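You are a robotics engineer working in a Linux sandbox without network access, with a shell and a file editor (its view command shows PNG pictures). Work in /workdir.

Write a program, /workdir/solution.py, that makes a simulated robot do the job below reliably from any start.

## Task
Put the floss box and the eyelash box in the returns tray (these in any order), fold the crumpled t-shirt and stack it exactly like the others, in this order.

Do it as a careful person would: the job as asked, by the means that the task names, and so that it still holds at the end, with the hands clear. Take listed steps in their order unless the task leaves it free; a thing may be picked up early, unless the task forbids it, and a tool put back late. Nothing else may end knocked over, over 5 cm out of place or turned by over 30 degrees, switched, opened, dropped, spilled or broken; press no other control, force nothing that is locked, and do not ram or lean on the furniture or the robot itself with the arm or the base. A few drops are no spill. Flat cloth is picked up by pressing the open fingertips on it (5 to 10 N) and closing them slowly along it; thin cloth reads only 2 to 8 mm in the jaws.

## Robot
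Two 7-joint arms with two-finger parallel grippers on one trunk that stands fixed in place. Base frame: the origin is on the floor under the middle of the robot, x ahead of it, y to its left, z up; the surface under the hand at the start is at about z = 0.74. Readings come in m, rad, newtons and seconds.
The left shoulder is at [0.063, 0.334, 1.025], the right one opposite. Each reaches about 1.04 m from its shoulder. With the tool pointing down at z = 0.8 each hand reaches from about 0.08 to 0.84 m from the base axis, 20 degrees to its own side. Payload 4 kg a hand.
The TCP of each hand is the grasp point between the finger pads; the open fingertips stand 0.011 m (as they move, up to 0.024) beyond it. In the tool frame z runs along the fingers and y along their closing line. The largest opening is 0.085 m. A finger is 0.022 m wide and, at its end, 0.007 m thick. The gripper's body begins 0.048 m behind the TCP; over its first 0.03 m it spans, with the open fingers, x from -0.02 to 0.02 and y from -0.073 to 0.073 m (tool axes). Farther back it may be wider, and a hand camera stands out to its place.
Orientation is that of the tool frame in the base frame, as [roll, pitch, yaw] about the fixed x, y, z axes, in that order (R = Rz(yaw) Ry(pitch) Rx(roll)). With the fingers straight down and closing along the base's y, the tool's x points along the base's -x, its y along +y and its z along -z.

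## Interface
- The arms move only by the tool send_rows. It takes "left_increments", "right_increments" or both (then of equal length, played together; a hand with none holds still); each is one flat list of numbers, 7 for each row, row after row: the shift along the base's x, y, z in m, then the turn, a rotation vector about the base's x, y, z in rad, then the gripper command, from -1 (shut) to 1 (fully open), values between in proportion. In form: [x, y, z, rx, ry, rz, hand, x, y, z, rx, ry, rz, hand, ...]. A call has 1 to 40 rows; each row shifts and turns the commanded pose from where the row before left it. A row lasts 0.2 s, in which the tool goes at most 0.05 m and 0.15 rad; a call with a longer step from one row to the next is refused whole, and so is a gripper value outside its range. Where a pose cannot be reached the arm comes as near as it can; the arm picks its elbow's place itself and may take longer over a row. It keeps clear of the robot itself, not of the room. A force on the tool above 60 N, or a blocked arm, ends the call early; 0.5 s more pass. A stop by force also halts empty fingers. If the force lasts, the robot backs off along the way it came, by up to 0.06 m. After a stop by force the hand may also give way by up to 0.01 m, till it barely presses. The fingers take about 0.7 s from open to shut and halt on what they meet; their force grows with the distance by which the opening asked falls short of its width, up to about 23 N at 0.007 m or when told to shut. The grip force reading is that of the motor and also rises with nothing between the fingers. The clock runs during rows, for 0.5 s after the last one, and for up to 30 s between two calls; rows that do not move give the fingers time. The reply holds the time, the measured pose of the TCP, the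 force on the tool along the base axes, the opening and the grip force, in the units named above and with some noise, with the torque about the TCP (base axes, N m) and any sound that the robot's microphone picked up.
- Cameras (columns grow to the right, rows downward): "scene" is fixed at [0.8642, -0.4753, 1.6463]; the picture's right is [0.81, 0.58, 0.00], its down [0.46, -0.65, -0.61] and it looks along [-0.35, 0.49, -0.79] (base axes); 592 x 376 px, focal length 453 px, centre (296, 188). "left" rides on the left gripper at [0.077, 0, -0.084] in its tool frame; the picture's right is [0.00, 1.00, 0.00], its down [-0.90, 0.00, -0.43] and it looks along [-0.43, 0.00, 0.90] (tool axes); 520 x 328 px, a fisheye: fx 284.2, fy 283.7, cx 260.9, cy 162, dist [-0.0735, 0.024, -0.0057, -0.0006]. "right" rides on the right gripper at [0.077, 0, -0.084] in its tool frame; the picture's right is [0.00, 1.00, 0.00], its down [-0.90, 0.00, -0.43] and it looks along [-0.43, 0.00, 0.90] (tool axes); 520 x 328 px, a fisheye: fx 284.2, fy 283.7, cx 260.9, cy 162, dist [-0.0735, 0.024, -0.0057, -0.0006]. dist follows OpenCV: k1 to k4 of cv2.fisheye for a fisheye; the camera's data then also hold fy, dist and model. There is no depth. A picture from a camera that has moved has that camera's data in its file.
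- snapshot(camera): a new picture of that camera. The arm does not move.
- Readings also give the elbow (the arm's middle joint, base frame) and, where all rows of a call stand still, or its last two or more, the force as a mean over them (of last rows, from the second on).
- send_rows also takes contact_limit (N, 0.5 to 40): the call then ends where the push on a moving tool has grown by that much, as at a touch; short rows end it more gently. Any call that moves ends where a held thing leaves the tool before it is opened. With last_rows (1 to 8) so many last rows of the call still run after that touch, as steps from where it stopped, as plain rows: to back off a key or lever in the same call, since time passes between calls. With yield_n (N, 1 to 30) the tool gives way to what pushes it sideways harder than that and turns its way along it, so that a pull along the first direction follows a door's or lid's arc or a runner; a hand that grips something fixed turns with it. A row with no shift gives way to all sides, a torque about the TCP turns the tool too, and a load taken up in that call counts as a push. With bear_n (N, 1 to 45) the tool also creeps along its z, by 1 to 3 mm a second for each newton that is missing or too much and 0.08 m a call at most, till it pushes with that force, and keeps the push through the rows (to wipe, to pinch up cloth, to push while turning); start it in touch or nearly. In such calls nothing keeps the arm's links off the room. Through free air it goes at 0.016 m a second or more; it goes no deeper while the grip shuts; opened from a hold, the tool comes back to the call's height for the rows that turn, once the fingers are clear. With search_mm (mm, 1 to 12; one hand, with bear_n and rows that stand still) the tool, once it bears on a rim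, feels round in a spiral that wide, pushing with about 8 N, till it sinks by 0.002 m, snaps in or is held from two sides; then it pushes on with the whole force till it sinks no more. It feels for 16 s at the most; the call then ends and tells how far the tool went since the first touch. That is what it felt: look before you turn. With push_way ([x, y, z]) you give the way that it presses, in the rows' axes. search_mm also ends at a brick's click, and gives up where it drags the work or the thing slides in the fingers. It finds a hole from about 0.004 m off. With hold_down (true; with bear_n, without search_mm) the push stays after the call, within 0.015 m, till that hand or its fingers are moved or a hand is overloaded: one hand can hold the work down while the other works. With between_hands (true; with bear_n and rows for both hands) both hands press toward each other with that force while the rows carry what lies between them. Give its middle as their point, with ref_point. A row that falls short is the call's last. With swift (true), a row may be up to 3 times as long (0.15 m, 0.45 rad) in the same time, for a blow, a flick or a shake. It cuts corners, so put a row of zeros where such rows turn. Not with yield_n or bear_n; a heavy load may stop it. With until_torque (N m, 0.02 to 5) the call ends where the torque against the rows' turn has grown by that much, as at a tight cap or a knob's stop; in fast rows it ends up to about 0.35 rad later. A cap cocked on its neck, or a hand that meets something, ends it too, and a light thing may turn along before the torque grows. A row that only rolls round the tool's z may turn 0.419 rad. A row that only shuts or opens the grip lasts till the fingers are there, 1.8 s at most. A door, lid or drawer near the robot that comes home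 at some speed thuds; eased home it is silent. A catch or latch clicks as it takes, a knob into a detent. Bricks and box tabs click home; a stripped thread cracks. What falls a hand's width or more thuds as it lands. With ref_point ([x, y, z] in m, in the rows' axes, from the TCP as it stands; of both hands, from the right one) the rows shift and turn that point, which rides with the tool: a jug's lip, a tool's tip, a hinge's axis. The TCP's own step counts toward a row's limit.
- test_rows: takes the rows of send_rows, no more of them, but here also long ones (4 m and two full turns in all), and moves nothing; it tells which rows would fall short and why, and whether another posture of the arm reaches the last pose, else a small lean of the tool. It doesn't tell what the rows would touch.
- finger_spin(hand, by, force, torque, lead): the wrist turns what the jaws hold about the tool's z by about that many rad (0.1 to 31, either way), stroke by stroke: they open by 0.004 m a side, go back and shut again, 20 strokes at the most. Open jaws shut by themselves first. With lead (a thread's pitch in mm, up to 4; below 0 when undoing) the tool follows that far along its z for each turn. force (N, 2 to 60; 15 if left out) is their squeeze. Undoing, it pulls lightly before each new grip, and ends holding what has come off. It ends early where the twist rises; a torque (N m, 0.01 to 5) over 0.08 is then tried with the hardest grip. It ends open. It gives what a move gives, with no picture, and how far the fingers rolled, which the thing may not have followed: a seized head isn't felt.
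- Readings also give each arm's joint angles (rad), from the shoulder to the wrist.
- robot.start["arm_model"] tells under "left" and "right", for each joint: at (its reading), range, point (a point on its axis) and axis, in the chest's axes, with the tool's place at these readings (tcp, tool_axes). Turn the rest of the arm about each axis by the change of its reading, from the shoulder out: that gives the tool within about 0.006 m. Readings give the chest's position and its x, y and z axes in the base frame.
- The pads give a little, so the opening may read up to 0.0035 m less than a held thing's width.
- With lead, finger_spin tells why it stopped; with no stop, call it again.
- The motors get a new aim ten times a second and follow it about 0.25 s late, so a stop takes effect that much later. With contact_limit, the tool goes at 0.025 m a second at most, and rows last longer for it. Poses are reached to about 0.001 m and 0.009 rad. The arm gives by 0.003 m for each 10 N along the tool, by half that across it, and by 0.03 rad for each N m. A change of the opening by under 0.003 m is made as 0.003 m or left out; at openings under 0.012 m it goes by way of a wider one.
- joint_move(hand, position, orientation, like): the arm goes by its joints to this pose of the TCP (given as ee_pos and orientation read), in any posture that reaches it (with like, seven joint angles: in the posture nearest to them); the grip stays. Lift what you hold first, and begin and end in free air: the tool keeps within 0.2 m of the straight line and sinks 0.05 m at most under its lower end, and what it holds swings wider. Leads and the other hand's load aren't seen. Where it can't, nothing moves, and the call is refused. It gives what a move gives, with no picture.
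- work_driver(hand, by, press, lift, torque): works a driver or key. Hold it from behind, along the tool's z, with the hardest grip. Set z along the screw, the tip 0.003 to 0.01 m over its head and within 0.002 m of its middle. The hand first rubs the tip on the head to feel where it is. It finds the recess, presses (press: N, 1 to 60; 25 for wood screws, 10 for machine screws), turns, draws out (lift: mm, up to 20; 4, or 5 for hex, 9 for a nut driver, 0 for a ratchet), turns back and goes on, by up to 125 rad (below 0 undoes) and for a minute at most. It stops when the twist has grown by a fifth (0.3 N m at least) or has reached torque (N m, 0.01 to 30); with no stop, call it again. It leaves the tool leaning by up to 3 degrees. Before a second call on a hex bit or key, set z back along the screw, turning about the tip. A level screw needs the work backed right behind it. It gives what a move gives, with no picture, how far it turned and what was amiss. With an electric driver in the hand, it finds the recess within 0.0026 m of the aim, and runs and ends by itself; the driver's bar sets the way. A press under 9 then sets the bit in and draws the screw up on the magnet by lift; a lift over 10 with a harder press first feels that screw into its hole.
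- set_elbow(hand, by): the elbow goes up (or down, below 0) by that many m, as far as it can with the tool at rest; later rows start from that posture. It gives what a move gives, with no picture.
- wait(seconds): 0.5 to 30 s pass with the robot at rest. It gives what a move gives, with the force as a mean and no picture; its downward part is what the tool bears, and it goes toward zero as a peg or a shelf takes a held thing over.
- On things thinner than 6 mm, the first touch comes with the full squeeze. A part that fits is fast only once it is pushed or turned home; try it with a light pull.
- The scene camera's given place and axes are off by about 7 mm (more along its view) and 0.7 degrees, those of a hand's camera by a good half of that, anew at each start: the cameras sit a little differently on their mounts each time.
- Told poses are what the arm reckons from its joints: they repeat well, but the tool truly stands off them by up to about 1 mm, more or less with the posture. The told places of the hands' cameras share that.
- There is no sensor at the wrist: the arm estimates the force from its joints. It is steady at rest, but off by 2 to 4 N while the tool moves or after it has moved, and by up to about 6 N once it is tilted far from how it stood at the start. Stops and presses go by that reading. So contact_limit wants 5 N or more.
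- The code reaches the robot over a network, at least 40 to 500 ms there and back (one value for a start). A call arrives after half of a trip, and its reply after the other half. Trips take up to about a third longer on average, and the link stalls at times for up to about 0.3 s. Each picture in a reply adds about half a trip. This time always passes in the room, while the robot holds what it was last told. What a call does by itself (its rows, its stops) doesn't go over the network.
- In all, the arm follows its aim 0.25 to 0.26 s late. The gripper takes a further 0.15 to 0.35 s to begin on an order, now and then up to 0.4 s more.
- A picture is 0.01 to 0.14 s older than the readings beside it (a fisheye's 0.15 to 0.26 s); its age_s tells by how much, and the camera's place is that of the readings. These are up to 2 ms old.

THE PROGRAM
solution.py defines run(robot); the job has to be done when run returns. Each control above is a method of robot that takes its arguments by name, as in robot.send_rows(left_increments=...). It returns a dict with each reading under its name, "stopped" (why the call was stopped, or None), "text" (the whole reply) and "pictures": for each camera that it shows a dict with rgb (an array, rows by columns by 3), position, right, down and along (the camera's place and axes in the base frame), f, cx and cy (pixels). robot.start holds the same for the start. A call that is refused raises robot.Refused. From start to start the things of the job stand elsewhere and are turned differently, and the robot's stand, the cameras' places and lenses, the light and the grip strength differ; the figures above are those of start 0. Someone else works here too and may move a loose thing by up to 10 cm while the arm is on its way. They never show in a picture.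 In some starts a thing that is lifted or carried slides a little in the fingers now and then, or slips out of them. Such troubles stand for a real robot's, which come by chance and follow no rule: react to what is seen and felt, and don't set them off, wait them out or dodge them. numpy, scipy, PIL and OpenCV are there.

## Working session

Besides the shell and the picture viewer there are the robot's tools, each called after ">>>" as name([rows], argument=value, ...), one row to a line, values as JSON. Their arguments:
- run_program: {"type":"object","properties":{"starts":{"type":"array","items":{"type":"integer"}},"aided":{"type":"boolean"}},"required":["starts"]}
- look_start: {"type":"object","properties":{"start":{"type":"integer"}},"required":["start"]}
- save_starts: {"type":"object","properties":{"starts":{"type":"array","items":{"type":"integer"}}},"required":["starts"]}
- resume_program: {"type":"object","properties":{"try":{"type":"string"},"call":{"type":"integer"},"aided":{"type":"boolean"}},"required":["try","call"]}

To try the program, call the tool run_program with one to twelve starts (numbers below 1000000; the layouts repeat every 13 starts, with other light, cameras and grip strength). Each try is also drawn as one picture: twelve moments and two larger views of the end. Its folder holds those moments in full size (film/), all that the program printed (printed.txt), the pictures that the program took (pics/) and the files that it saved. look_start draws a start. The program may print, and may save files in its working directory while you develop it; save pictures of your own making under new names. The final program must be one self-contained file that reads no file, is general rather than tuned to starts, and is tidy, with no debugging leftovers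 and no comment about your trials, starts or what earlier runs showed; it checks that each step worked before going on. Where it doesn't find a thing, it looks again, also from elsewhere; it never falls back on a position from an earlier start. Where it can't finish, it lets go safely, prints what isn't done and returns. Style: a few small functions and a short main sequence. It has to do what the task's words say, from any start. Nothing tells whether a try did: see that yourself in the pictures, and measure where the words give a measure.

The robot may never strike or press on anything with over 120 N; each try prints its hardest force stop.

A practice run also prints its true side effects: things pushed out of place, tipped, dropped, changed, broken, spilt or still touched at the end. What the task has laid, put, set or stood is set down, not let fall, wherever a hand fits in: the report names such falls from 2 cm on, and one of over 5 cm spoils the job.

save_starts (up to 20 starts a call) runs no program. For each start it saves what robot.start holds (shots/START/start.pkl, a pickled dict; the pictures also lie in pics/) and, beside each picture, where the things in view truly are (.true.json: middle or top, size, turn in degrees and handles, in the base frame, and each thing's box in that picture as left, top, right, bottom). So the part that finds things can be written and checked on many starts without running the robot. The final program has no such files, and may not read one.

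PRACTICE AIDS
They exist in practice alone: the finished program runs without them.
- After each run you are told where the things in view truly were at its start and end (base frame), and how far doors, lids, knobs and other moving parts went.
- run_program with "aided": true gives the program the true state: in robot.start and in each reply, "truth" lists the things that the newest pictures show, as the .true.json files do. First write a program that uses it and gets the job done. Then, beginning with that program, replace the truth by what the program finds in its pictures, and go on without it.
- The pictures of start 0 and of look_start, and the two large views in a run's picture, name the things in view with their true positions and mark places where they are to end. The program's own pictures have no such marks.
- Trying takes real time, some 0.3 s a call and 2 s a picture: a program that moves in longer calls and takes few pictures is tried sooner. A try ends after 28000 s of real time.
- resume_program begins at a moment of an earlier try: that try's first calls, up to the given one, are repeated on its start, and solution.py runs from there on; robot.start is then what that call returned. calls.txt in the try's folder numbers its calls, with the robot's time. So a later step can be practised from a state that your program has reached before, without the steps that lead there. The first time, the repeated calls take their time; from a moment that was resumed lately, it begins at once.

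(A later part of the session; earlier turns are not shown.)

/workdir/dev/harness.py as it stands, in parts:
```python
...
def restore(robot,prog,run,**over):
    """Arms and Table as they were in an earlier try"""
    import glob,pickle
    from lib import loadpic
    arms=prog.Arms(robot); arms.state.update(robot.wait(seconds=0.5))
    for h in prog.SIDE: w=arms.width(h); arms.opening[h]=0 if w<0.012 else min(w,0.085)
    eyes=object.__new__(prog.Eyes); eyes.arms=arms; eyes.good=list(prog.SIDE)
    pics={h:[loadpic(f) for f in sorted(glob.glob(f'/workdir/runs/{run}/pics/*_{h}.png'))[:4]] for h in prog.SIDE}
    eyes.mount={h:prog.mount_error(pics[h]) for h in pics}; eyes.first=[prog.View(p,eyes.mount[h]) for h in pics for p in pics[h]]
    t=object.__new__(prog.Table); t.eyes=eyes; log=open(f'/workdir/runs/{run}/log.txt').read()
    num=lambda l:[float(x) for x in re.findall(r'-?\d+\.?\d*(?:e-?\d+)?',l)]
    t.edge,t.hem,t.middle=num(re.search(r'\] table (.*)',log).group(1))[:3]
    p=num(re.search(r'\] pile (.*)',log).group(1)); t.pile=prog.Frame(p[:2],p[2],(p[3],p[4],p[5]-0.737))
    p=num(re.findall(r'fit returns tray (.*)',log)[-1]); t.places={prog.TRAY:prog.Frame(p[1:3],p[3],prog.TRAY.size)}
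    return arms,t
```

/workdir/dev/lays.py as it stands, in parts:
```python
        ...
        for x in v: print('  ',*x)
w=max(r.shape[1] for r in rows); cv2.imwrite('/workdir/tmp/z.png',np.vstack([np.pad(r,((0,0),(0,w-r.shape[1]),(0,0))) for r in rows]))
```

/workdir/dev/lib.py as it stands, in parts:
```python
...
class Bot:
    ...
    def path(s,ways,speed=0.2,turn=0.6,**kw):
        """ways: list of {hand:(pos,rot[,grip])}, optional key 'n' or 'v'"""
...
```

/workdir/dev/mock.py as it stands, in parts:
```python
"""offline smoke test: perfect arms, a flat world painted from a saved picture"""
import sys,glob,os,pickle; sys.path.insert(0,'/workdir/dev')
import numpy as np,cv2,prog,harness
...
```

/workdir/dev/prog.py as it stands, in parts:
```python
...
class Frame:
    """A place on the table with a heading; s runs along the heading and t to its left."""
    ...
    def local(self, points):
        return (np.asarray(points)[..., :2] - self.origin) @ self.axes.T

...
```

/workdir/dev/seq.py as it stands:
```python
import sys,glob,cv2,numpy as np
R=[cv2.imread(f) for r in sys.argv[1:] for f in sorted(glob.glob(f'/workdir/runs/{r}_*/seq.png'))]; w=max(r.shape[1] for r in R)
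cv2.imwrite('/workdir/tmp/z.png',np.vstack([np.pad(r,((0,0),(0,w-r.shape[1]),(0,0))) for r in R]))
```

>>> run_program(starts=[530,543,556,569,580,593,606,619,534,573,555,568], aided=true)

```text
start 530: the program ran to its end; ended at 274 s after 149 calls; force stops 0; side effects: none; picture: runs/049_start530/film.png
truly, at the start (base frame, m): floss box middle [0.578, 0.235, 0.752], turned -15.0 degrees; returns top [0.739, 0.258, 0.744], turned -108.0 degrees; eyelash box middle [0.573, -0.362, 0.75], turned 164.0 degrees; pink t-shirt middle [0.743, -0.013, 0.752], its own corners (two of the hem, then the upper outer ends) [[0.876, 0.074, 0.763], [0.69, -0.019, 0.771], [0.726, -0.257, 0.741], [0.61, 0.053, 0.753]], the middle of its top edge [0.799, -0.015, 0.742], 42% lying open; returns tray middle [0.739, 0.258, 0.76], turned -108.0 degrees; folded pink t-shirt middle [0.76, -0.456, 0.792], turned -85.0 degrees; folded pink t-shirt middle [0.761, -0.452, 0.771], turned -84.0 degrees
truly, at the end (base frame, m): floss box middle [0.776, 0.244, 0.756], turned 72.0 degrees; returns top [0.739, 0.258, 0.744], turned -108.0 degrees; eyelash box middle [0.701, 0.272, 0.754], turned -18.0 degrees; pink t-shirt middle [0.752, -0.457, 0.816], its own corners (two of the hem, then the upper outer ends) [[0.827, -0.389, 0.806], [0.837, -0.501, 0.804], [0.781, -0.443, 0.808], [0.788, -0.428, 0.832]], the middle of its top edge [0.856, -0.474, 0.804], 28% lying open; folded pink t-shirt middle [0.761, -0.456, 0.792], turned -85.0 degrees; folded pink t-shirt middle [0.761, -0.452, 0.771], turned -84.0 degrees; folded pink t-shirt middle [0.768, -0.459, 0.75], turned -87.0 degrees; returns tray middle [0.739, 0.258, 0.76], turned -108.0 degrees

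start 543: the program ran to its end; ended at 302 s after 139 calls; force stops 0; side effects: none; picture: runs/049_start543/film.png
truly, at the start (base frame, m): floss box middle [0.578, 0.235, 0.752], turned -15.0 degrees; returns top [0.739, 0.258, 0.744], turned -108.0 degrees; eyelash box middle [0.573, -0.362, 0.75], turned 164.0 degrees; pink t-shirt middle [0.743, -0.013, 0.752], its own corners (two of the hem, then the upper outer ends) [[0.876, 0.074, 0.763], [0.69, -0.019, 0.771], [0.726, -0.257, 0.741], [0.61, 0.053, 0.753]], the middle of its top edge [0.799, -0.015, 0.742], 42% lying open; returns tray middle [0.739, 0.258, 0.76], turned -108.0 degrees; folded pink t-shirt middle [0.76, -0.456, 0.792], turned -85.0 degrees; folded pink t-shirt middle [0.761, -0.452, 0.771], turned -84.0 degrees; folded pink t-shirt middle [0.768, -0.459, 0.75], turned -87.0 degrees
truly, at the end (base frame, m): floss box middle [0.776, 0.245, 0.756], turned 72.0 degrees; returns top [0.739, 0.258, 0.744], turned -108.0 degrees; eyelash box middle [0.701, 0.272, 0.754], turned -18.0 degrees; pink t-shirt middle [0.751, -0.457, 0.818], its own corners (two of the hem, then the upper outer ends) [[0.82, -0.415, 0.804], [0.823, -0.502, 0.812], [0.807, -0.437, 0.813], [0.774, -0.431, 0.835]], the middle of its top edge [0.86, -0.463, 0.804], 27% lying open; folded pink t-shirt middle [0.76, -0.456, 0.792], turned -85.0 degrees; folded pink t-shirt middle [0.761, -0.452, 0.771], turned -84.0 degrees; folded pink t-shirt middle [0.768, -0.459, 0.75], turned -87.0 degrees; returns tray middle [0.739, 0.258, 0.76], turned -108.0 degrees

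start 556: the program ran to its end; ended at 276 s after 143 calls; force stops 0; side effects: none; picture: runs/049_start556/film.png
truly, at the start (base frame, m): floss box middle [0.578, 0.235, 0.752], turned -15.0 degrees; returns top [0.739, 0.258, 0.744], turned -108.0 degrees; eyelash box middle [0.573, -0.362, 0.75], turned 164.0 degrees; pink t-shirt middle [0.743, -0.013, 0.752], its own corners (two of the hem, then the upper outer ends) [[0.876, 0.074, 0.763], [0.69, -0.019, 0.771], [0.726, -0.257, 0.741], [0.61, 0.053, 0.753]], the middle of its top edge [0.799, -0.015, 0.742], 42% lying open; returns tray middle [0.739, 0.258, 0.76], turned -108.0 degrees
truly, at the end (base frame, m): floss box middle [0.78, 0.246, 0.756], turned 72.0 degrees; returns top [0.739, 0.258, 0.744], turned -108.0 degrees; eyelash box middle [0.704, 0.27, 0.754], turned -18.0 degrees; pink t-shirt middle [0.747, -0.454, 0.817], its own corners (two of the hem, then the upper outer ends) [[0.826, -0.398, 0.809], [0.821, -0.493, 0.804], [0.817, -0.428, 0.81], [0.767, -0.42, 0.831]], the middle of its top edge [0.85, -0.471, 0.804], 27% lying open; folded pink t-shirt middle [0.761, -0.456, 0.792], turned -85.0 degrees; folded pink t-shirt middle [0.761, -0.452, 0.771], turned -84.0 degrees; folded pink t-shirt middle [0.768, -0.459, 0.75], turned -87.0 degrees; returns tray middle [0.739, 0.258, 0.76], turned -108.0 degrees

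start 569: the program ran to its end; ended at 288 s after 145 calls; force stops 0; side effects: none; picture: runs/049_start569/film.png
truly, at the start (base frame, m): floss box middle [0.578, 0.235, 0.752], turned -15.0 degrees; returns top [0.739, 0.258, 0.744], turned -108.0 degrees; eyelash box middle [0.573, -0.362, 0.75], turned 164.0 degrees; pink t-shirt middle [0.743, -0.013, 0.752], its own corners (two of the hem, then the upper outer ends) [[0.876, 0.074, 0.763], [0.69, -0.019, 0.771], [0.726, -0.257, 0.741], [0.61, 0.053, 0.753]], the middle of its top edge [0.799, -0.015, 0.742], 42% lying open
truly, at the end (base frame, m): floss box middle [0.78, 0.247, 0.756], turned 73.0 degrees; returns top [0.739, 0.258, 0.744], turned -108.0 degrees; eyelash box middle [0.703, 0.269, 0.754], turned -18.0 degrees; pink t-shirt middle [0.751, -0.456, 0.816], its own corners (two of the hem, then the upper outer ends) [[0.829, -0.385, 0.807], [0.826, -0.498, 0.804], [0.792, -0.432, 0.814], [0.8, -0.443, 0.822]], the middle of its top edge [0.861, -0.479, 0.804], 28% lying open; folded pink t-shirt middle [0.761, -0.456, 0.792], turned -85.0 degrees; folded pink t-shirt middle [0.761, -0.452, 0.771], turned -84.0 degrees; folded pink t-shirt middle [0.768, -0.459, 0.75], turned -87.0 degrees; returns tray middle [0.739, 0.258, 0.76], turned -108.0 degrees

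start 580: the program ran to its end; ended at 272 s after 155 calls; force stops 0; side effects: none; picture: runs/049_start580/film.png
truly, at the start (base frame, m): floss box middle [0.552, 0.221, 0.752], turned -20.0 degrees; returns top [0.719, 0.387, 0.744], turned -89.0 degrees; eyelash box middle [0.6, -0.345, 0.75], turned -172.0 degrees; pink t-shirt middle [0.77, 0.035, 0.752], its own corners (two of the hem, then the upper outer ends) [[0.924, 0.075, 0.763], [0.717, 0.046, 0.771], [0.677, -0.191, 0.741], [0.664, 0.14, 0.753]], the middle of its top edge [0.822, 0.016, 0.742], 42% lying open; returns tray middle [0.719, 0.387, 0.76], turned -89.0 degrees
truly, at the end (base frame, m): floss box middle [0.758, 0.386, 0.756], turned 90.0 degrees; returns top [0.719, 0.387, 0.744], turned -89.0 degrees; eyelash box middle [0.68, 0.387, 0.754], turned -180.0 degrees; pink t-shirt middle [0.852, -0.282, 0.816], its own corners (two of the hem, then the upper outer ends) [[0.93, -0.268, 0.813], [0.908, -0.322, 0.808], [0.912, -0.292, 0.822], [0.902, -0.338, 0.816]], the middle of its top edge [0.952, -0.323, 0.804], 26% lying open; folded pink t-shirt middle [0.865, -0.284, 0.792], turned -112.0 degrees; folded pink t-shirt middle [0.862, -0.283, 0.771], turned -111.0 degrees; folded pink t-shirt middle [0.866, -0.289, 0.75], turned -113.0 degrees; returns tray middle [0.719, 0.387, 0.76], turned -89.0 degrees
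Trying again: the eyelash box is not in the fingers

start 593: the program ran to its end; ended at 317 s after 145 calls; force stops 0; side effects: none; picture: runs/049_start593/film.png
truly, at the start (base frame, m): floss box middle [0.552, 0.221, 0.752], turned -20.0 degrees; returns top [0.719, 0.387, 0.744], turned -89.0 degrees; eyelash box middle [0.6, -0.345, 0.75], turned -172.0 degrees; pink t-shirt middle [0.77, 0.035, 0.752], its own corners (two of the hem, then the upper outer ends) [[0.924, 0.075, 0.763], [0.717, 0.046, 0.771], [0.677, -0.191, 0.741], [0.664, 0.14, 0.753]], the middle of its top edge [0.822, 0.016, 0.742], 42% lying open; returns tray middle [0.719, 0.387, 0.76], turned -89.0 degrees; folded pink t-shirt middle [0.865, -0.284, 0.792], turned -112.0 degrees; folded pink t-shirt middle [0.862, -0.283, 0.771], turned -111.0 degrees; folded pink t-shirt middle [0.866, -0.289, 0.75], turned -113.0 degrees
truly, at the end (base frame, m): floss box middle [0.76, 0.39, 0.756], turned 91.0 degrees; returns top [0.719, 0.387, 0.744], turned -89.0 degrees; eyelash box middle [0.682, 0.395, 0.754], turned 180.0 degrees; pink t-shirt middle [0.852, -0.28, 0.816], its own corners (two of the hem, then the upper outer ends) [[0.918, -0.253, 0.812], [0.913, -0.351, 0.805], [0.898, -0.268, 0.815], [0.913, -0.326, 0.819]], the middle of its top edge [0.949, -0.324, 0.804], 27% lying open; folded pink t-shirt middle [0.865, -0.284, 0.792], turned -112.0 degrees; folded pink t-shirt middle [0.862, -0.283, 0.771], turned -111.0 degrees; folded pink t-shirt middle [0.866, -0.289, 0.75], turned -113.0 degrees; returns tray middle [0.719, 0.387, 0.76], turned -89.0 degrees

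start 606: the program ran to its end; ended at 300 s after 142 calls; force stops 0; side effects: none; picture: runs/049_start606/film.png
truly, at the start (base frame, m): floss box middle [0.552, 0.221, 0.752], turned -20.0 degrees; returns top [0.719, 0.387, 0.744], turned -89.0 degrees; eyelash box middle [0.6, -0.345, 0.75], turned -172.0 degrees; pink t-shirt middle [0.77, 0.035, 0.752], its own corners (two of the hem, then the upper outer ends) [[0.924, 0.075, 0.763], [0.717, 0.046, 0.771], [0.677, -0.191, 0.741], [0.664, 0.14, 0.753]], the middle of its top edge [0.822, 0.016, 0.742], 42% lying open; returns tray middle [0.719, 0.387, 0.76], turned -89.0 degrees
truly, at the end (base frame, m): floss box middle [0.757, 0.388, 0.756], turned 90.0 degrees; returns top [0.719, 0.387, 0.744], turned -89.0 degrees; eyelash box middle [0.675, 0.387, 0.754], turned -180.0 degrees; pink t-shirt middle [0.858, -0.28, 0.816], its own corners (two of the hem, then the upper outer ends) [[0.936, -0.269, 0.807], [0.922, -0.325, 0.805], [0.888, -0.328, 0.826], [0.916, -0.3, 0.81]], the middle of its top edge [0.966, -0.312, 0.804], 28% lying open; folded pink t-shirt middle [0.865, -0.285, 0.792], turned -112.0 degrees; folded pink t-shirt middle [0.862, -0.284, 0.771], turned -111.0 degrees; folded pink t-shirt middle [0.866, -0.289, 0.75], turned -113.0 degrees; returns tray middle [0.719, 0.387, 0.76], turned -89.0 degrees

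start 619: the program ran to its end; ended at 274 s after 145 calls; force stops 0; side effects: none; picture: runs/049_start619/film.png
truly, at the start (base frame, m): floss box middle [0.552, 0.221, 0.752], turned -20.0 degrees; returns top [0.719, 0.387, 0.744], turned -89.0 degrees; eyelash box middle [0.6, -0.345, 0.75], turned -172.0 degrees; pink t-shirt middle [0.77, 0.035, 0.752], its own corners (two of the hem, then the upper outer ends) [[0.924, 0.075, 0.763], [0.717, 0.046, 0.771], [0.677, -0.191, 0.741], [0.664, 0.14, 0.753]], the middle of its top edge [0.822, 0.016, 0.742], 42% lying open; returns tray middle [0.719, 0.387, 0.76], turned -89.0 degrees; folded pink t-shirt middle [0.865, -0.284, 0.792], turned -112.0 degrees; folded pink t-shirt middle [0.862, -0.283, 0.771], turned -111.0 degrees
truly, at the end (base frame, m): floss box middle [0.757, 0.387, 0.756], turned 90.0 degrees; returns top [0.719, 0.387, 0.744], turned -89.0 degrees; eyelash box middle [0.678, 0.386, 0.754], turned 180.0 degrees; pink t-shirt middle [0.848, -0.291, 0.817], its own corners (two of the hem, then the upper outer ends) [[0.903, -0.298, 0.804], [0.902, -0.338, 0.808], [0.919, -0.358, 0.804], [0.911, -0.314, 0.805]], the middle of its top edge [0.968, -0.323, 0.804], 30% lying open; folded pink t-shirt middle [0.865, -0.284, 0.792], turned -112.0 degrees; folded pink t-shirt middle [0.862, -0.283, 0.771], turned -111.0 degrees; folded pink t-shirt middle [0.866, -0.289, 0.75], turned -113.0 degrees; returns tray middle [0.719, 0.387, 0.76], turned -89.0 degrees

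start 534: the program ran to its end; ended at 366 s after 167 calls; force stops 0; side effects: none; picture: runs/049_start534/film.png
truly, at the start (base frame, m): floss box middle [0.56, 0.291, 0.752], turned -7.0 degrees; returns top [0.754, 0.329, 0.744], turned -75.0 degrees; eyelash box middle [0.607, -0.238, 0.75], turned 172.0 degrees; pink t-shirt middle [0.715, 0.03, 0.752], its own corners (two of the hem, then the upper outer ends) [[0.812, 0.156, 0.763], [0.667, 0.007, 0.771], [0.78, -0.206, 0.741], [0.568, 0.048, 0.753]], the middle of its top edge [0.769, 0.047, 0.742], 42% lying open; returns tray middle [0.754, 0.329, 0.76], turned -75.0 degrees; folded pink t-shirt middle [0.821, -0.352, 0.792], turned -107.0 degrees; folded pink t-shirt middle [0.819, -0.355, 0.771], turned -106.0 degrees
truly, at the end (base frame, m): floss box middle [0.799, 0.344, 0.756], turned 106.0 degrees; returns top [0.761, 0.331, 0.744], turned -74.0 degrees; eyelash box middle [0.725, 0.323, 0.754], turned -164.0 degrees; pink t-shirt middle [0.81, -0.353, 0.817], its own corners (two of the hem, then the upper outer ends) [[0.884, -0.329, 0.804], [0.864, -0.39, 0.804], [0.855, -0.409, 0.833], [0.858, -0.39, 0.825]], the middle of its top edge [0.905, -0.374, 0.804], 26% lying open; folded pink t-shirt middle [0.821, -0.352, 0.792], turned -107.0 degrees; folded pink t-shirt middle [0.819, -0.355, 0.771], turned -106.0 degrees; folded pink t-shirt middle [0.823, -0.36, 0.75], turned -108.0 degrees; returns tray middle [0.761, 0.331, 0.76], turned -74.0 degrees
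Trying again: the fingers did not get round the floss box
Trying again: the fingers did not get round the floss box

start 573: the program ran to its end; ended at 279 s after 141 calls; force stops 0; side effects: none; picture: runs/049_start573/film.png
truly, at the start (base frame, m): floss box middle [0.56, 0.291, 0.752], turned -7.0 degrees; returns top [0.754, 0.329, 0.744], turned -75.0 degrees; eyelash box middle [0.607, -0.238, 0.75], turned 172.0 degrees; pink t-shirt middle [0.715, 0.03, 0.752], its own corners (two of the hem, then the upper outer ends) [[0.812, 0.156, 0.763], [0.667, 0.007, 0.771], [0.78, -0.206, 0.741], [0.568, 0.048, 0.753]], the middle of its top edge [0.769, 0.047, 0.742], 42% lying open; returns tray middle [0.754, 0.329, 0.76], turned -75.0 degrees
truly, at the end (base frame, m): floss box middle [0.793, 0.338, 0.756], turned 105.0 degrees; returns top [0.754, 0.329, 0.744], turned -75.0 degrees; eyelash box middle [0.717, 0.321, 0.754], turned -165.0 degrees; pink t-shirt middle [0.808, -0.349, 0.818], its own corners (two of the hem, then the upper outer ends) [[0.881, -0.311, 0.808], [0.864, -0.388, 0.804], [0.856, -0.377, 0.829], [0.849, -0.365, 0.821]], the middle of its top edge [0.913, -0.365, 0.804], 27% lying open; folded pink t-shirt middle [0.821, -0.352, 0.792], turned -107.0 degrees; folded pink t-shirt middle [0.819, -0.355, 0.771], turned -106.0 degrees; folded pink t-shirt middle [0.823, -0.36, 0.75], turned -108.0 degrees; returns tray middle [0.754, 0.329, 0.76], turned -75.0 degrees

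start 555: the program ran to its end; ended at 293 s after 129 calls; force stops 0; side effects: none; picture: runs/049_start555/film.png
truly, at the start (base frame, m): floss box middle [0.563, 0.392, 0.752], turned 8.0 degrees; returns top [0.753, 0.48, 0.744], turned -81.0 degrees; eyelash box middle [0.567, -0.233, 0.75], turned 164.0 degrees; pink t-shirt middle [0.652, 0.161, 0.752], its own corners (two of the hem, then the upper outer ends) [[0.773, 0.264, 0.763], [0.6, 0.148, 0.771], [0.666, -0.083, 0.741], [0.511, 0.209, 0.753]], the middle of its top edge [0.708, 0.166, 0.742], 41% lying open; returns tray middle [0.753, 0.48, 0.76], turned -81.0 degrees
truly, at the end (base frame, m): floss box middle [0.789, 0.488, 0.756], turned 99.0 degrees; returns top [0.753, 0.48, 0.744], turned -81.0 degrees; eyelash box middle [0.713, 0.476, 0.754], turned -171.0 degrees; pink t-shirt middle [0.839, -0.275, 0.816], its own corners (two of the hem, then the upper outer ends) [[0.885, -0.21, 0.806], [0.905, -0.253, 0.809], [0.876, -0.22, 0.816], [0.899, -0.259, 0.821]], the middle of its top edge [0.929, -0.218, 0.804], 28% lying open; folded pink t-shirt middle [0.845, -0.267, 0.792], turned -56.0 degrees; folded pink t-shirt middle [0.843, -0.272, 0.771], turned -55.0 degrees; folded pink t-shirt middle [0.852, -0.273, 0.75], turned -57.0 degrees; returns tray middle [0.753, 0.48, 0.76], turned -81.0 degrees

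start 568: the program ran to its end; ended at 278 s after 145 calls; force stops 0; side effects: none; picture: runs/049_start568/film.png
truly, at the start (base frame, m): floss box middle [0.563, 0.392, 0.752], turned 8.0 degrees; returns top [0.753, 0.48, 0.744], turned -81.0 degrees; eyelash box middle [0.567, -0.233, 0.75], turned 164.0 degrees; pink t-shirt middle [0.652, 0.161, 0.752], its own corners (two of the hem, then the upper outer ends) [[0.773, 0.264, 0.763], [0.6, 0.148, 0.771], [0.666, -0.083, 0.741], [0.511, 0.209, 0.753]], the middle of its top edge [0.708, 0.166, 0.742], 41% lying open; returns tray middle [0.753, 0.48, 0.76], turned -81.0 degrees
truly, at the end (base frame, m): floss box middle [0.79, 0.486, 0.756], turned 99.0 degrees; returns top [0.753, 0.48, 0.744], turned -81.0 degrees; eyelash box middle [0.712, 0.473, 0.754], turned -171.0 degrees; pink t-shirt middle [0.84, -0.276, 0.816], its own corners (two of the hem, then the upper outer ends) [[0.868, -0.192, 0.804], [0.935, -0.254, 0.807], [0.856, -0.225, 0.817], [0.915, -0.263, 0.82]], the middle of its top edge [0.932, -0.215, 0.804], 28% lying open; folded pink t-shirt middle [0.846, -0.268, 0.792], turned -55.0 degrees; folded pink t-shirt middle [0.844, -0.273, 0.771], turned -54.0 degrees; folded pink t-shirt middle [0.852, -0.274, 0.75], turned -57.0 degrees; returns tray middle [0.753, 0.48, 0.76], turned -81.0 degrees
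```

```bash
cd /workdir; cat > dev/tab.py <<'E'
import glob,re,sys,numpy as np,cv2
sys.path.insert(0,'/workdir/dev')
R=[]
for r in sys.argv[1:]:
  for d in sorted(glob.glob(f'/workdir/runs/{r}_*')):
    log=open(d+'/log.txt').read(); k=int(d.split('start')[1]); tag=(re.search(r"'tag': '(\w+)'",log) or [0,''])[1]
    num=lambda l:[float(x) for x in re.findall(r'-?\d+\.?\d*(?:e-?\d+)?',l)]
    res=[num(x) for x in re.findall(r'\] result \d (.*)',log)]; T=[num(x) for x in re.findall(r'\] TRUE \d (.*)',log)]
    if not res: print(k,'none'); continue
    a,b,t,u=res[0],res[-1],T[0] if T else [0]*19,T[-1] if T else [0]*19
    st=num(re.findall(r'\] strip (.*)',log)[-1]); bl=[round(1000*float(x)) for x in re.findall(r'bulge (\S+)',log)]
    R.append((tag,k%13,k,f"{k} L{k%13:<2d} {tag} strip {[round(1000*x) for x in st[5:11:2]+st[10:11]]} b{bl} t {a[1]*1000:.0f} {a[3]*1000:.0f} W {1000*(a[3]-a[1]):.0f}>{1000*(b[3]-b[1]):.0f} s {b[0]*1000:.0f} {b[2]*1000:.0f} neck {t[8]:.0f} {t[9]:.0f}>{u[9]:.0f} hem {t[10]:.0f},{t[11]:.0f} {t[12]:.0f},{t[13]:.0f} top {1000*t[18]-802:.0f}>{1000*u[18]-802:.0f}",cv2.imread(d+'/seq.png')))
R.sort(key=lambda r:r[:3])
for r in R: print(r[3])
def cell(r):
    im=r[4]; n=im.shape[1]//240; c=np.hstack([im[:,20:220],im[:,240*(n-2)+20:240*(n-2)+220]]); cv2.putText(c,f'L{r[1]} {r[0]}',(100,12),0,.45,(255,0,0),1); return c
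C=[cell(r) for r in R]; C+=[C[0]*0]*(-len(C)%4)
cv2.imwrite('/workdir/tmp/z.png',np.vstack([np.hstack(C[i:i+4]) for i in range(0,len(C),4)]))
E
python3 dev/tab.py 048 049; grep -E "fit floss|box |!|fit returns" runs/049_start534/log.txt | cut -c1-260 | tail -22
```

```text
573 L1  ATS strip [165, 166, 161, 151] b[3, 3] t -93 100 W 193>191 s -111 106 neck 86 12>14 hem 45,56 51,-24 top 50>40
550 L4  ATS strip [162, 158, 140, 132] b[2, 4] t -98 100 W 198>196 s -114 100 neck 77 -11>-10 hem 57,36 60,-64 top 51>41
556 L10 ATS strip [162, 160, 152, 152] b[2, 3] t -105 96 W 201>194 s -117 107 neck 88 -24>-23 hem 70,51 58,-45 top 48>40
558 L12 ATS strip [166, 160, 152, 146] b[2, 2] t -88 107 W 195>190 s -118 101 neck 70 11>0 hem 51,43 54,-34 top 49>41
602 L4  ATW strip [154, 156, 146, 146] b[3, 2] t -83 110 W 193>191 s -118 109 neck 92 -3>-5 hem 64,54 58,-8 top 44>38
606 L8  ATW strip [158, 161, 152, 151] b[2, 3] t -94 102 W 196>191 s -114 117 neck 100 14>12 hem 57,39 64,-18 top 40>35
576 L4  AtS strip [154, 156, 148, 146] b[2, 3] t -97 105 W 202>197 s -118 99 neck 76 -21>-22 hem 49,49 31,-61 top 58>50
580 L8  AtS strip [156, 156, 148, 148] b[2, 3] t -95 96 W 191>192 s -120 109 neck 93 -3>-4 hem 53,40 54,-19 top 45>36
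555 L9  AtS strip [164, 164, 158, 156] b[3, 3] t -106 93 W 199>199 s -114 115 neck 99 -7>-6 hem 62,24 56,-20 top 40>34
524 L4  AtW strip [164, 150, 136, 126] b[8, 4, 2] t -119 111 W 230>203 s -116 100 neck 83 -16>-20 hem 53,91 72,-61 top 49>44
530 L10 AtW strip [180, 166, 148, 140] b[3, 3] t -111 107 W 218>203 s -114 109 neck 94 -28>-26 hem 69,62 68,-57 top 48>43
532 L12 AtW strip [164, 166, 162, 156] b[2, 2] t -100 95 W 195>196 s -116 110 neck 91 6>3 hem 57,24 74,-27 top 39>38
534 L1  PTS strip [158, 162, 154, 150] b[2, 3] t -99 99 W 198>192 s -114 104 neck 88 3>4 hem 52,41 53,-24 top 49>42
615 L4  PTS strip [156, 158, 154, 154] b[2, 2] t -103 111 W 214>212 s -118 102 neck 85 -31>-33 hem 42,90 43,-37 top 55>46
619 L8  PTS strip [158, 168, 164, 154] b[3, 3] t -122 103 W 225>216 s -126 119 neck 110 -1>2 hem 40,0 52,-46 top 54>45
563 L4  PTW strip [178, 170, 160, 156] b[2, 3] t -92 104 W 196>191 s -117 102 neck 90 -20>-23 hem 61,54 63,-34 top 50>47
569 L10 PTW strip [174, 166, 156, 148] b[2, 2] t -103 109 W 212>200 s -117 111 neck 99 -27>-32 hem 71,75 61,-53 top 48>42
571 L12 PTW strip [173, 175, 163, 153] b[2, 3] t -102 97 W 199>200 s -116 106 neck 81 12>11 hem 57,51 57,-29 top 43>39
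537 L4  PtS strip [168, 152, 134, 128] b[2, 2] t -104 110 W 214>208 s -119 100 neck 77 -11>-12 hem 46,61 37,-23 top 53>47
543 L10 PtS strip [170, 162, 150, 148] b[2, 2] t -101 99 W 200>195 s -114 110 neck 96 -15>-16 hem 60,35 57,-45 top 48>40
545 L12 PtS strip [174, 164, 154, 144] b[2, 1] t -94 103 W 197>197 s -120 102 neck 77 10>11 hem 48,35 63,-44 top 52>49
589 L4  PtW strip [162, 154, 144, 140] b[2, 2] t -94 104 W 198>193 s -118 101 neck 91 -10>-15 hem 66,74 69,-16 top 43>40
593 L8  PtW strip [154, 158, 158, 158] b[4, 2] t -105 98 W 203>197 s -119 105 neck 90 -8>-6 hem 37,46 67,-47 top 41>40
568 L9  PtW strip [168, 166, 162, 162] b[2, 1] t -107 98 W 205>199 s -117 114 neck 100 -4>-6 hem 59,50 78,-40 top 41>39
[71 142s] ! send_rows None ['left_mean force: [0.24, 0.85, -0.24]', 'right_mean force: [-2.67, 1.63, -0.89]']
[72 143s] ! send_rows None ['left_mean force: [0.25, 0.84, -0.25]', 'right_mean force: [-2.67, 1.64, -0.89]']
[74 147s] fit returns tray 0.82 [0.762 0.334] 16.0
[76 150s] fit floss box 0.83 [0.622 0.298] 83.0
[78 156s] fit floss box 0.85 [0.618 0.292] 83.0
[81 162s] ! send_rows None ['left_mean force: [-0.6, 1.14, 0.06]', 'right_mean force: [-2.66, 2.41, -0.9]']
[81 162s] box 0.0446 7.2
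[82 167s] box 0.0446 7.5
[84 172s] ! send_rows None ['left_mean force: [0.14, 1.26, 1.03]', 'right_mean force: [-1.79, 2.75, 0.75]']
[88 177s] fit returns tray 0.74 [0.764 0.334] 16.0
[90 180s] fit floss box 0.83 [0.804 0.348] 17.0
[96 196s] ! send_rows None ['left_mean force: [0.12, 1.59, 8.33]', 'right_mean force: [-1.28, 2.66, 9.66]']
[100 212s] ! send_rows None ['left_mean force: [-0.59, 0.98, 0.88]', 'right_mean force: [-2.93, 1.49, 0.67]']
[107 223s] ! send_rows None ['left_mean force: [-0.4, -1.09, 5.07]', 'right_mean force: [-0.91, 2.84, 5.24]']
[111 236s] ! send_rows None ['left_mean force: [0.25, 0.95, 0.56]', 'right_mean force: [-2.81, 1.49, -0.02]']
[119 249s] ! send_rows None ['left_mean force: [0.45, 1.79, 6.38]', 'right_mean force: [-1.34, 1.95, 5.04]']
[122 258s] ! send_rows None ['left_mean force: [-0.95, 0.95, 0.68]', 'right_mean force: [-1.09, 1.79, 0.91]']
[131 279s] ! send_rows None ['left_mean force: [-1.74, 1.07, 6.57]', 'right_mean force: [-1.09, 2.03, 4.7]']
[134 288s] ! send_rows None ['left_mean force: [0.0, 1.84, 0.2]', 'right_mean force: [-1.66, 1.31, 2.21]']
[141 300s] ! send_rows stopped in row 1 (right hand): the force on the tool changed by as much as was asked; the commanded pose now lies on the row's line, as far along as the tool got ["stopped in row 1 (right hand): the force on the tool changed by as much a
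[147 313s] ! send_rows None ['left_mean force: [0.1, 3.51, 8.41]', 'right_mean force: [1.0, 3.93, 11.18]']
[150 324s] ! wait None ['left_mean force: [0.59, 0.66, 0.98]', 'right_mean force: [-2.35, 5.67, -1.09]']
```

View /workdir/tmp/z.png

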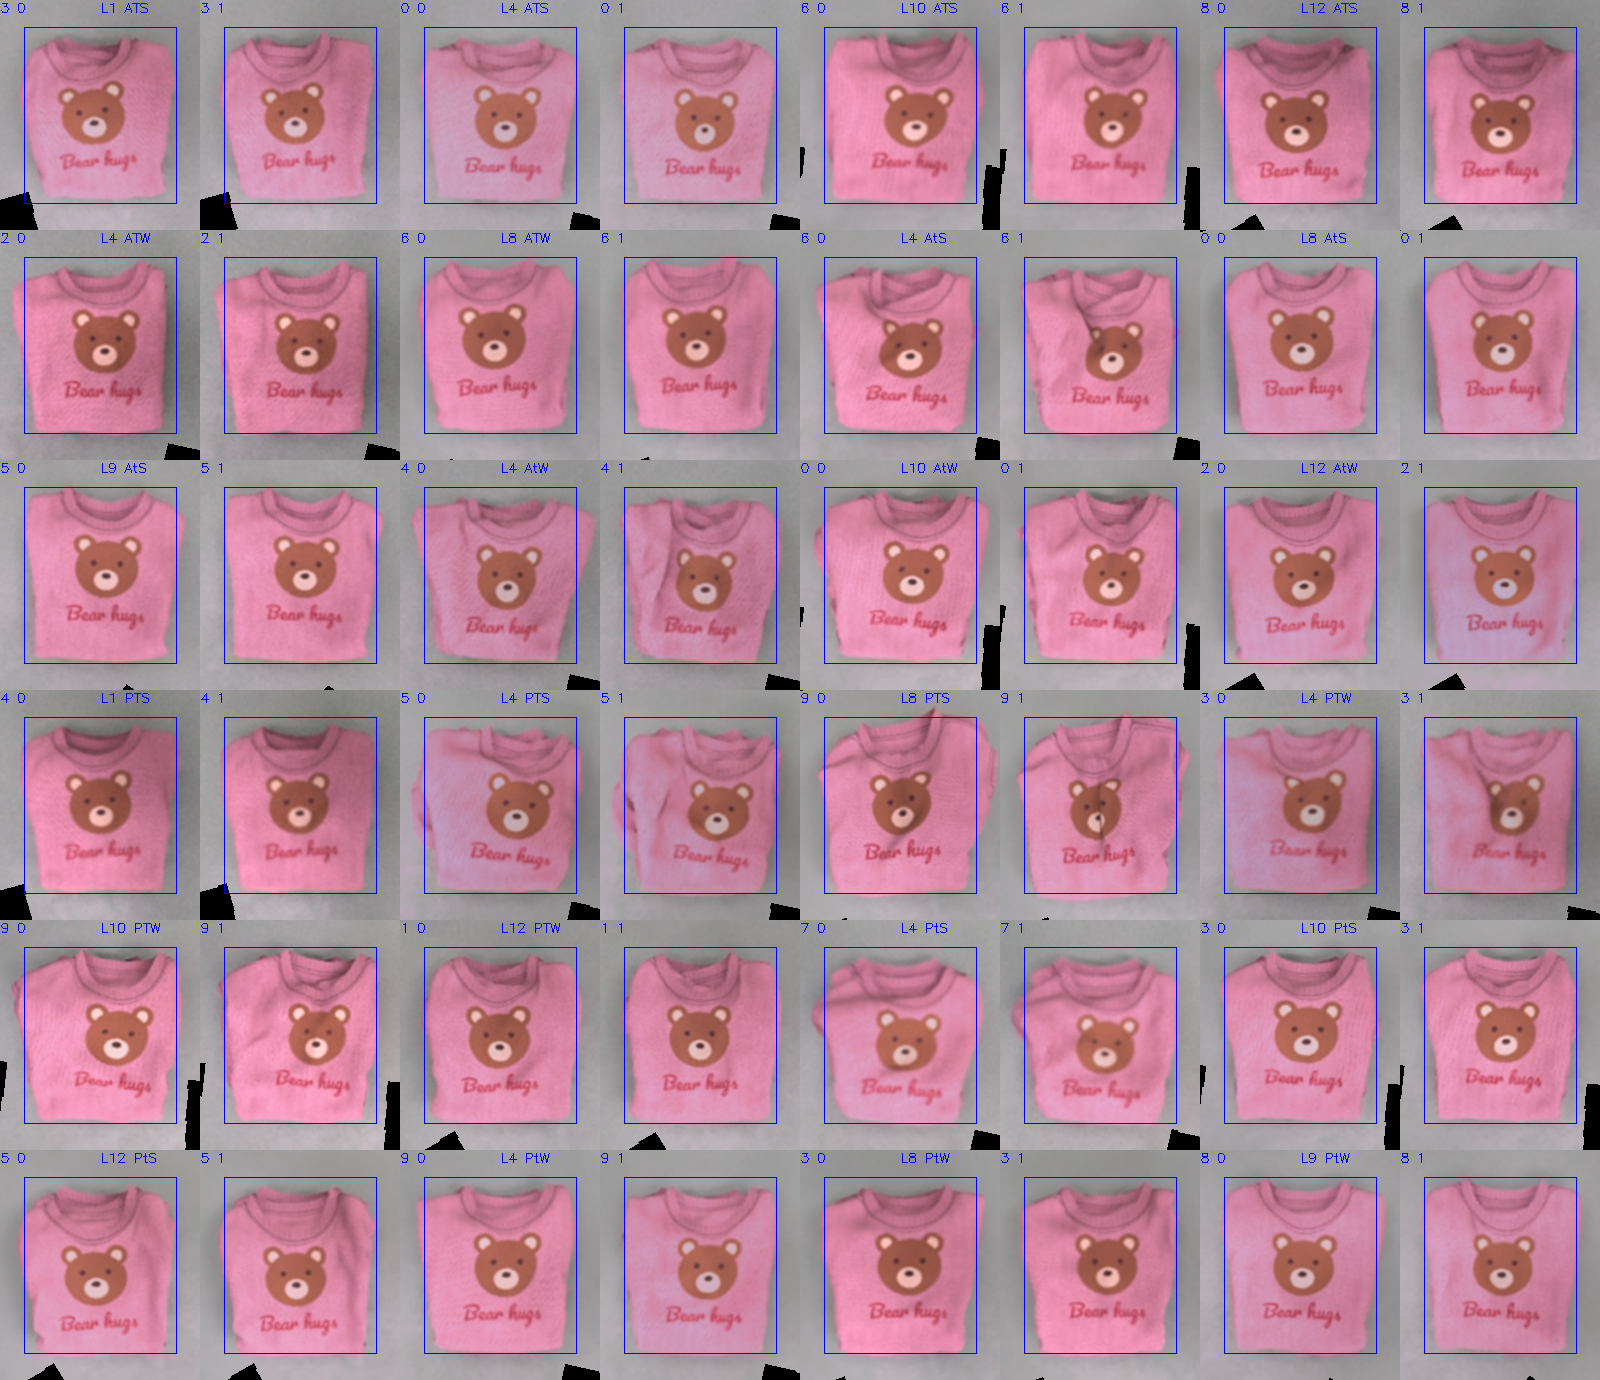

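```bash
cd /workdir; grep -E "fit floss|box |stopped|fit returns" runs/049_start534/log.txt | cut -c1-170 | sed -n 12,32p; sed -n 50,75p runs/049_start534/calls.txt | cut -c1-150; ls runs/049_start534/pics | sed -n 18,34p; python3 - <<'E'
import glob,re,sys,numpy as np
sys.path.insert(0,'/workdir/dev'); from prog import *
for d in sorted(glob.glob('/workdir/runs/04[789]_*')):
    log=open(d+'/log.txt').read(); k=int(d.split('start')[1])
    m=re.findall(r'\] top\d+ own (\[\[.*?\]\]) neck (\[.*?\])',log); first=re.search(r'\] fold (-?1)',log).group(1)
    st=[float(x) for x in re.findall(r'-?\d+\.?\d*',re.findall(r'\] strip (.*)',log)[-1])]; f=Frame(st[:2],st[2])
    if first=='1' or k%13 in (1,8): print(k,k%13,first,[(1000*f.local(eval(x[0])[2:])).round().astype(int).tolist() for x in m[-3:]])
E
```

```text
[38 82s] box 0.0497 6.8
[39 85s] box 0.0497 6.2
[45 95s] fit returns tray 0.84 [0.756 0.332] 16.0
[47 98s] fit eyelash box 0.84 [0.722 0.326] -74.0
[49 100s] fit returns tray 0.82 [0.756 0.332] 16.0
[51 103s] fit floss box 0.82 [0.564 0.296] 83.0
[53 109s] fit floss box 0.86 [0.56  0.288] 84.0
[55 113s] ! send_rows stopped in row 1 (left hand): the force on the tool changed by as much as was asked; the commanded pose now lies on the row's line, as far along as 
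[56 115s] ! send_rows stopped in row 1 (left hand): the force on the tool changed by as much as was asked; the commanded pose now lies on the row's line, as far along as 
[62 124s] fit returns tray 0.81 [0.756 0.332] 16.0
[64 127s] fit floss box 0.82 [0.622 0.298] 83.0
[66 132s] fit floss box 0.85 [0.618 0.292] 82.0
[68 137s] ! send_rows stopped in row 1 (left hand): the force on the tool changed by as much as was asked; the commanded pose now lies on the row's line, as far along as 
[74 147s] fit returns tray 0.82 [0.762 0.334] 16.0
[76 150s] fit floss box 0.83 [0.622 0.298] 83.0
[78 156s] fit floss box 0.85 [0.618 0.292] 83.0
[81 162s] box 0.0446 7.2
[82 167s] box 0.0446 7.5
[88 177s] fit returns tray 0.74 [0.764 0.334] 16.0
[90 180s] fit floss box 0.83 [0.804 0.348] 17.0
[141 300s] ! send_rows stopped in row 1 (right hand): the force on the tool changed by as much as was asked; the commanded pose now lies on the row's line, as far along a
50 103.3 s send_rows
51 103.7 s snapshot
52 108.6 s send_rows
53 109.1 s snapshot
54 111.1 s send_rows
55 113.3 s send_rows
56 114.9 s send_rows
57 116.4 s send_rows
58 118.4 s send_rows
59 119.5 s send_rows
60 120.7 s send_rows
61 124.2 s send_rows
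62 124.6 s snapshot
63 127.2 s send_rows
64 127.5 s snapshot
65 132.3 s send_rows
66 132.8 s snapshot
67 135.2 s send_rows
68 137.0 s send_rows
69 138.6 s send_rows
70 141.0 s send_rows
71 142.2 s send_rows
72 143.3 s send_rows
73 146.8 s send_rows
74 147.2 s snapshot
75 149.6 s send_rows
014_right.png
017_right.json
017_right.png
019_right.json
019_right.png
022_left.json
022_left.png
024_right.json
024_right.png
027_right.json
027_right.png
040_left.json
040_left.png
042_right.json
042_right.png
045_left.json
045_left.png
495 1 -1 [[[94, 79], [72, 192]], [[109, 79], [76, 191]], [[114, 5], [105, -58]]]
498 4 1 [[[95, -238], [119, 137]], [[103, -231], [92, -54]], [[115, 28], [89, 51]]]
502 8 -1 [[[82, -202], [74, 166]], [[100, 33], [76, 165]], [[100, -2], [103, -43]]]
504 10 1 [[[96, -175], [85, 177]], [[93, -174], [96, -53]], [[112, 27], [99, 57]]]
511 4 1 [[[91, -174], [76, 184]], [[94, -175], [96, -48]], [[108, 10], [88, 40]]]
524 4 1 [[[115, -150], [86, -29]], [[112, -144], [94, -22]], [[106, -27], [88, 5]]]
537 4 1 [[[91, -177], [89, 184]], [[92, -177], [102, -41]], [[103, 4], [94, 51]]]
550 4 1 [[[111, -163], [88, 182]], [[106, -159], [101, -51]], [[104, 13], [89, 49]]]
563 4 1 [[[80, -197], [108, 169]], [[83, -198], [77, -43]], [[114, 33], [65, 35]]]
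576 4 1 [[[90, -198], [94, 189]], [[90, -205], [85, -34]], [[118, -14], [61, 32]]]
589 4 1 [[[89, -204], [83, 180]], [[89, -203], [111, -71]], [[114, 35], [110, -8]]]
602 4 1 [[[93, -164], [127, 181]], [[92, -161], [104, -67]], [[122, 15], [95, 49]]]
615 4 1 [[[81, -195], [131, 159]], [[81, -198], [104, -73]], [[112, 25], [127, 60]]]
530 10 1 [[[71, -203], [89, 185]], [[88, -204], [96, -55]], [[99, 10], [89, 51]]]
534 1 -1 [[[77, -178], [80, 172]], [[88, 43], [77, 166]], [[102, -57], [111, -39]]]
543 10 1 [[[82, -182], [94, 158]], [[85, -183], [83, -40]], [[106, 21], [71, 48]]]
556 10 1 [[[83, -184], [89, 171]], [[84, -185], [85, -58]], [[107, 22], [91, 49]]]
569 10 1 [[[78, -173], [95, 160]], [[81, -175], [84, -43]], [[102, 10], [88, 47]]]
573 1 -1 [[[104, -171], [74, 168]], [[107, 68], [76, 166]], [[120, -29], [108, -20]]]
580 8 -1 [[[114, -222], [93, 189]], [[116, 58], [90, 188]], [[124, -20], [107, -43]]]
593 8 -1 [[[105, -166], [93, 165]], [[103, 48], [93, 165]], [[94, 31], [123, -56]]]
606 8 -1 [[[99, -164], [71, 199]], [[95, 60], [76, 196]], [[99, -58], [108, -30]]]
619 8 -1 [[[97, -151], [66, 182]], [[99, 71], [70, 182]], [[100, -44], [115, -24]]]
```

```bash
cd /workdir; cat > dev/sleeves.py <<'E'
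import glob,re,sys,numpy as np
sys.path.insert(0,'/workdir/dev'); from prog import *
for r in sys.argv[1:]:
  for d in sorted(glob.glob(f'/workdir/runs/{r}_*')):
    log=open(d+'/log.txt').read(); k=int(d.split('start')[1]); log=log[:log.rindex('] strip')+80]
    m=re.findall(r'\] top\d+ own (\[\[.*?\]\]) neck (\[.*?\])',log); first=re.search(r'\] fold (-?1)',log).group(1)
    st=[float(x) for x in re.findall(r'-?\d+\.?\d*',re.findall(r'\] strip (.*)',log)[-1])]; f=Frame(st[:2],st[2])
    T=[(1000*f.local(eval(x[0])[2:]))[:,1].round().astype(int).tolist() for x in m[-3:]]
    print(r,k,k%13,first,T,(re.search(r"'tag': '(\w+)'",log) or [0,''])[1],end=' | ')
    if k%2: print()
  print()
E
python3 dev/sleeves.py 044 046 047 048 049 | cut -c1-260; diff <(sed -n '/^def fold_side(/,/^def edge_of/p' dev/prog_v7.py) <(sed -n '/^def fold_side(/,/^def edge_of/p' dev/prog.py)
```

```text
044 416 0 -1 [[-166, 173], [32, 165], [38, -45]]  | 044 417 1 -1 [[-144, 202], [62, 202], [-2, -7]]  | 
044 418 2 -1 [[-179, 167], [36, 161], [43, -40]]  | 
1c1
< def fold_side(arms, table, hem, collar, side, far):
---
> def fold_side(arms, table, shirt, side, far, from_hem):
3d2
<     shirt = Frame(hem, bearing(collar - hem))
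5,6c4,5
<     holds = {far: (distance(hem, collar) - 0.04, half - P["taper"], 0.004, tool(shirt.yaw - SIDE[far] * 10, 48)),
<              OTHER[far]: (0.014, half - 0.006, -0.004, tool(shirt.yaw + SIDE[far] * 5, 25))}
---
>     holds = {far: (shirt.size - 0.04, half - P["taper"], 0.004, tool(shirt.yaw - SIDE[far] * 10, 48)),
>              OTHER[far]: (from_hem, half + P["flare"], -0.004, tool(shirt.yaw + SIDE[far] * 5, 25))}
8c7
<     def holding(inward, z):
---
>     def line(inward, z):
11c10
<     arms.go({hand: pose._replace(opening=0.035) for hand, pose in holding(0, 0.17).items()})
---
>     arms.go({hand: pose._replace(opening=0.035) for hand, pose in line(0, 0.17).items()})
13c12
<     arms.go(holding(0.15, 0.18), speed=0.15)
---
>     arms.go(line(0.15, 0.18), speed=0.15)
15c14
<     arms.go(holding(*P["mid"]), holding(0.003, 0.008), speed=0.12)
---
>     arms.go(line(*P["mid"]), line(0.003, 0.008), speed=0.12)
20c19
< def edge_of(outline, shirt, side, s):
---
> def edge_of(outline, shirt, side, along):Traceback (most recent call last):
  File "/workdir/dev/sleeves.py", line 5, in <module>
    log=open(d+'/log.txt').read(); k=int(d.split('start')[1]); log=log[:log.rindex('] strip')+80]
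                                                                        ~~~~~~~~~~^^^^^^^^^^^
ValueError: substring not found
```

```bash
cd /workdir; sed -i "s/k=int(d.split('start')\[1\]); log=log/k=int(d.split('start')[1])\n    if '] strip' not in log: continue\n    log=log/" dev/sleeves.py; python3 dev/sleeves.py 044 045 046 047 048 049 | tr '|' '\n' | grep -v '^ *$' | sed 's/[][,]//g' | paste - - -; cat dev/tuck.py
```

```text
044 416 0 -1 -166 173 32 165 38 -45  	 044 417 1 -1 -144 202 62 202 -2 -7  	044 418 2 -1 -179 167 36 161 43 -40  
 044 420 4 -1 -193 183 40 181 -56 -63  	 044 421 5 -1 -158 202 35 199 49 -34  	044 422 6 -1 -167 179 29 171 37 -42  
 044 424 8 -1 -163 182 67 177 71 -55  	 044 425 9 -1 -187 174 44 169 45 -55  	044 426 10 -1 -152 196 40 193 54 -42  
 044 427 11 -1 -167 176 29 168 31 -16  	044 428 12 -1 -163 173 36 165 46 -43  	045 429 0 -1 -177 177 23 171 37 -42  
045 430 1 -1 -162 215 50 207 -15 -25  	 045 431 2 -1 -191 197 67 197 -34 -36  	045 433 4 1 -158 191 -157 -31 -8 -8  
045 437 8 -1 -160 193 38 189 -15 -48  	045 438 9 -1 -160 186 60 184 -18 -48  	 045 439 10 1 -201 152 -208 -59 8 55  
045 440 11 -1 -153 176 37 177 44 -41  	 045 441 12 -1 -173 159 35 160 -12 -55  	045 446 4 1 -186 186 -186 -64 28 43  
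 045 451 9 -1 -190 172 60 172 -23 -25  	045 454 12 -1 -186 160 46 158 50 -37  	046 455 0 -1 -195 161 64 160 79 -59  
046 456 1 -1 -194 186 52 185 60 -46  	 046 457 2 -1 -163 172 46 170 61 -46  	046 458 3 -1 -192 167 38 160 57 -42  
 046 459 4 1 -168 174 -169 -9 -2 33  	046 460 5 -1 -224 169 58 166 70 -56  	 046 463 8 -1 -163 199 58 199 75 -48  
046 464 9 -1 -181 155 62 154 65 -18  	 046 465 10 1 -189 176 -193 -33 8 38  	046 467 12 -1 -160 184 64 183 81 -34  
046 472 4 1 -207 168 -214 -58 17 50  	 046 485 4 1 -166 157 -166 -43 22 20  	047 494 0 -1 -194 185 18 182 19 -39  
 047 495 1 -1 79 192 79 191 5 -58  	047 496 2 -1 -177 174 32 172 40 -55  	 047 497 3 -1 -181 177 33 175 35 -58  
047 498 4 1 -238 137 -231 -54 28 51  	 047 499 5 -1 -155 185 29 179 19 -17  	047 502 8 -1 -202 166 33 165 -2 -43  
 047 503 9 -1 -172 183 21 182 -38 -34  	047 504 10 1 -175 177 -174 -53 27 57  	 047 505 11 -1 -199 183 37 181 37 -43  
047 506 12 -1 -217 167 30 166 39 -46  	 047 511 4 1 -174 184 -175 -48 10 40  	048 524 4 1 -150 -29 -144 -22 -27 5 AtW 
 048 532 12 -1 -176 175 43 174 51 -36 AtW 	 048 537 4 1 -177 184 -177 -41 4 51 PtS 	048 545 12 -1 -169 164 32 164 52 -49 PtS 
048 550 4 1 -163 182 -159 -51 13 49 ATS 	 048 558 12 -1 -166 168 61 167 -6 -48 ATS 	 048 563 4 1 -197 169 -198 -43 33 35 PTW 
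048 571 12 -1 -152 216 61 215 74 -48 PTW 	048 576 4 1 -198 189 -205 -34 -14 32 AtS 	 048 589 4 1 -204 180 -203 -71 35 -8 PtW 
048 602 4 1 -164 181 -161 -67 15 49 ATW 	 048 615 4 1 -195 159 -198 -73 25 60 PTS 	049 530 10 1 -203 185 -204 -55 10 51 AtW 
 049 534 1 -1 -178 172 43 166 -57 -39 PTS 	 049 543 10 1 -182 158 -183 -40 21 48 PtS 	049 555 9 -1 -222 180 44 178 58 -29 AtS 
049 556 10 1 -184 171 -185 -58 22 49 ATS 	 049 568 9 -1 -166 176 52 175 65 -58 PtW 	 049 569 10 1 -173 160 -175 -43 10 47 PTW 
049 573 1 -1 -171 168 68 166 -29 -20 ATS 	049 580 8 -1 -222 189 58 188 -20 -43 AtS 	 049 593 8 -1 -166 165 48 165 31 -56 PtW 
049 606 8 -1 -164 199 60 196 -58 -30 ATW 	 049 619 8 -1 -151 182 71 182 -44 -24 PTS 	
import glob,re,sys,ast,numpy as np
sys.path.insert(0,'/workdir/dev'); from prog import *
for r in sys.argv[1:]:
  for d in sorted(glob.glob(f'/workdir/runs/{r}_start*')):
    log=open(d+'/log.txt').read()
    m=re.findall(r'\] (top\d+) own (\[\[.*?\]\]) neck (\[.*?\])[^\n]*TOP (\S+)\n\[[^\]]*\] fold (-?1) ',log)
    if not m: continue
    top,own,neck,z,side=m[-1]; o=np.load(f'{d}/{top}.npy'); s=rectangle(o); own=ast.literal_eval(own)
    along=np.linspace(-0.2,0.15,3); L,R=(np.array([edge_of(o,s,side,a) for a in along]) for side in (1,-1))
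    print(d.split('/')[-1].ljust(13),(1000*s.local(own)).round().astype(int).tolist(),'neck t',int(1000*s.local(ast.literal_eval(neck))[1]),'w',(1000*(L+R)).round().astype(int),'fill',round(area(o)/np.prod(s.size),2),z)
```

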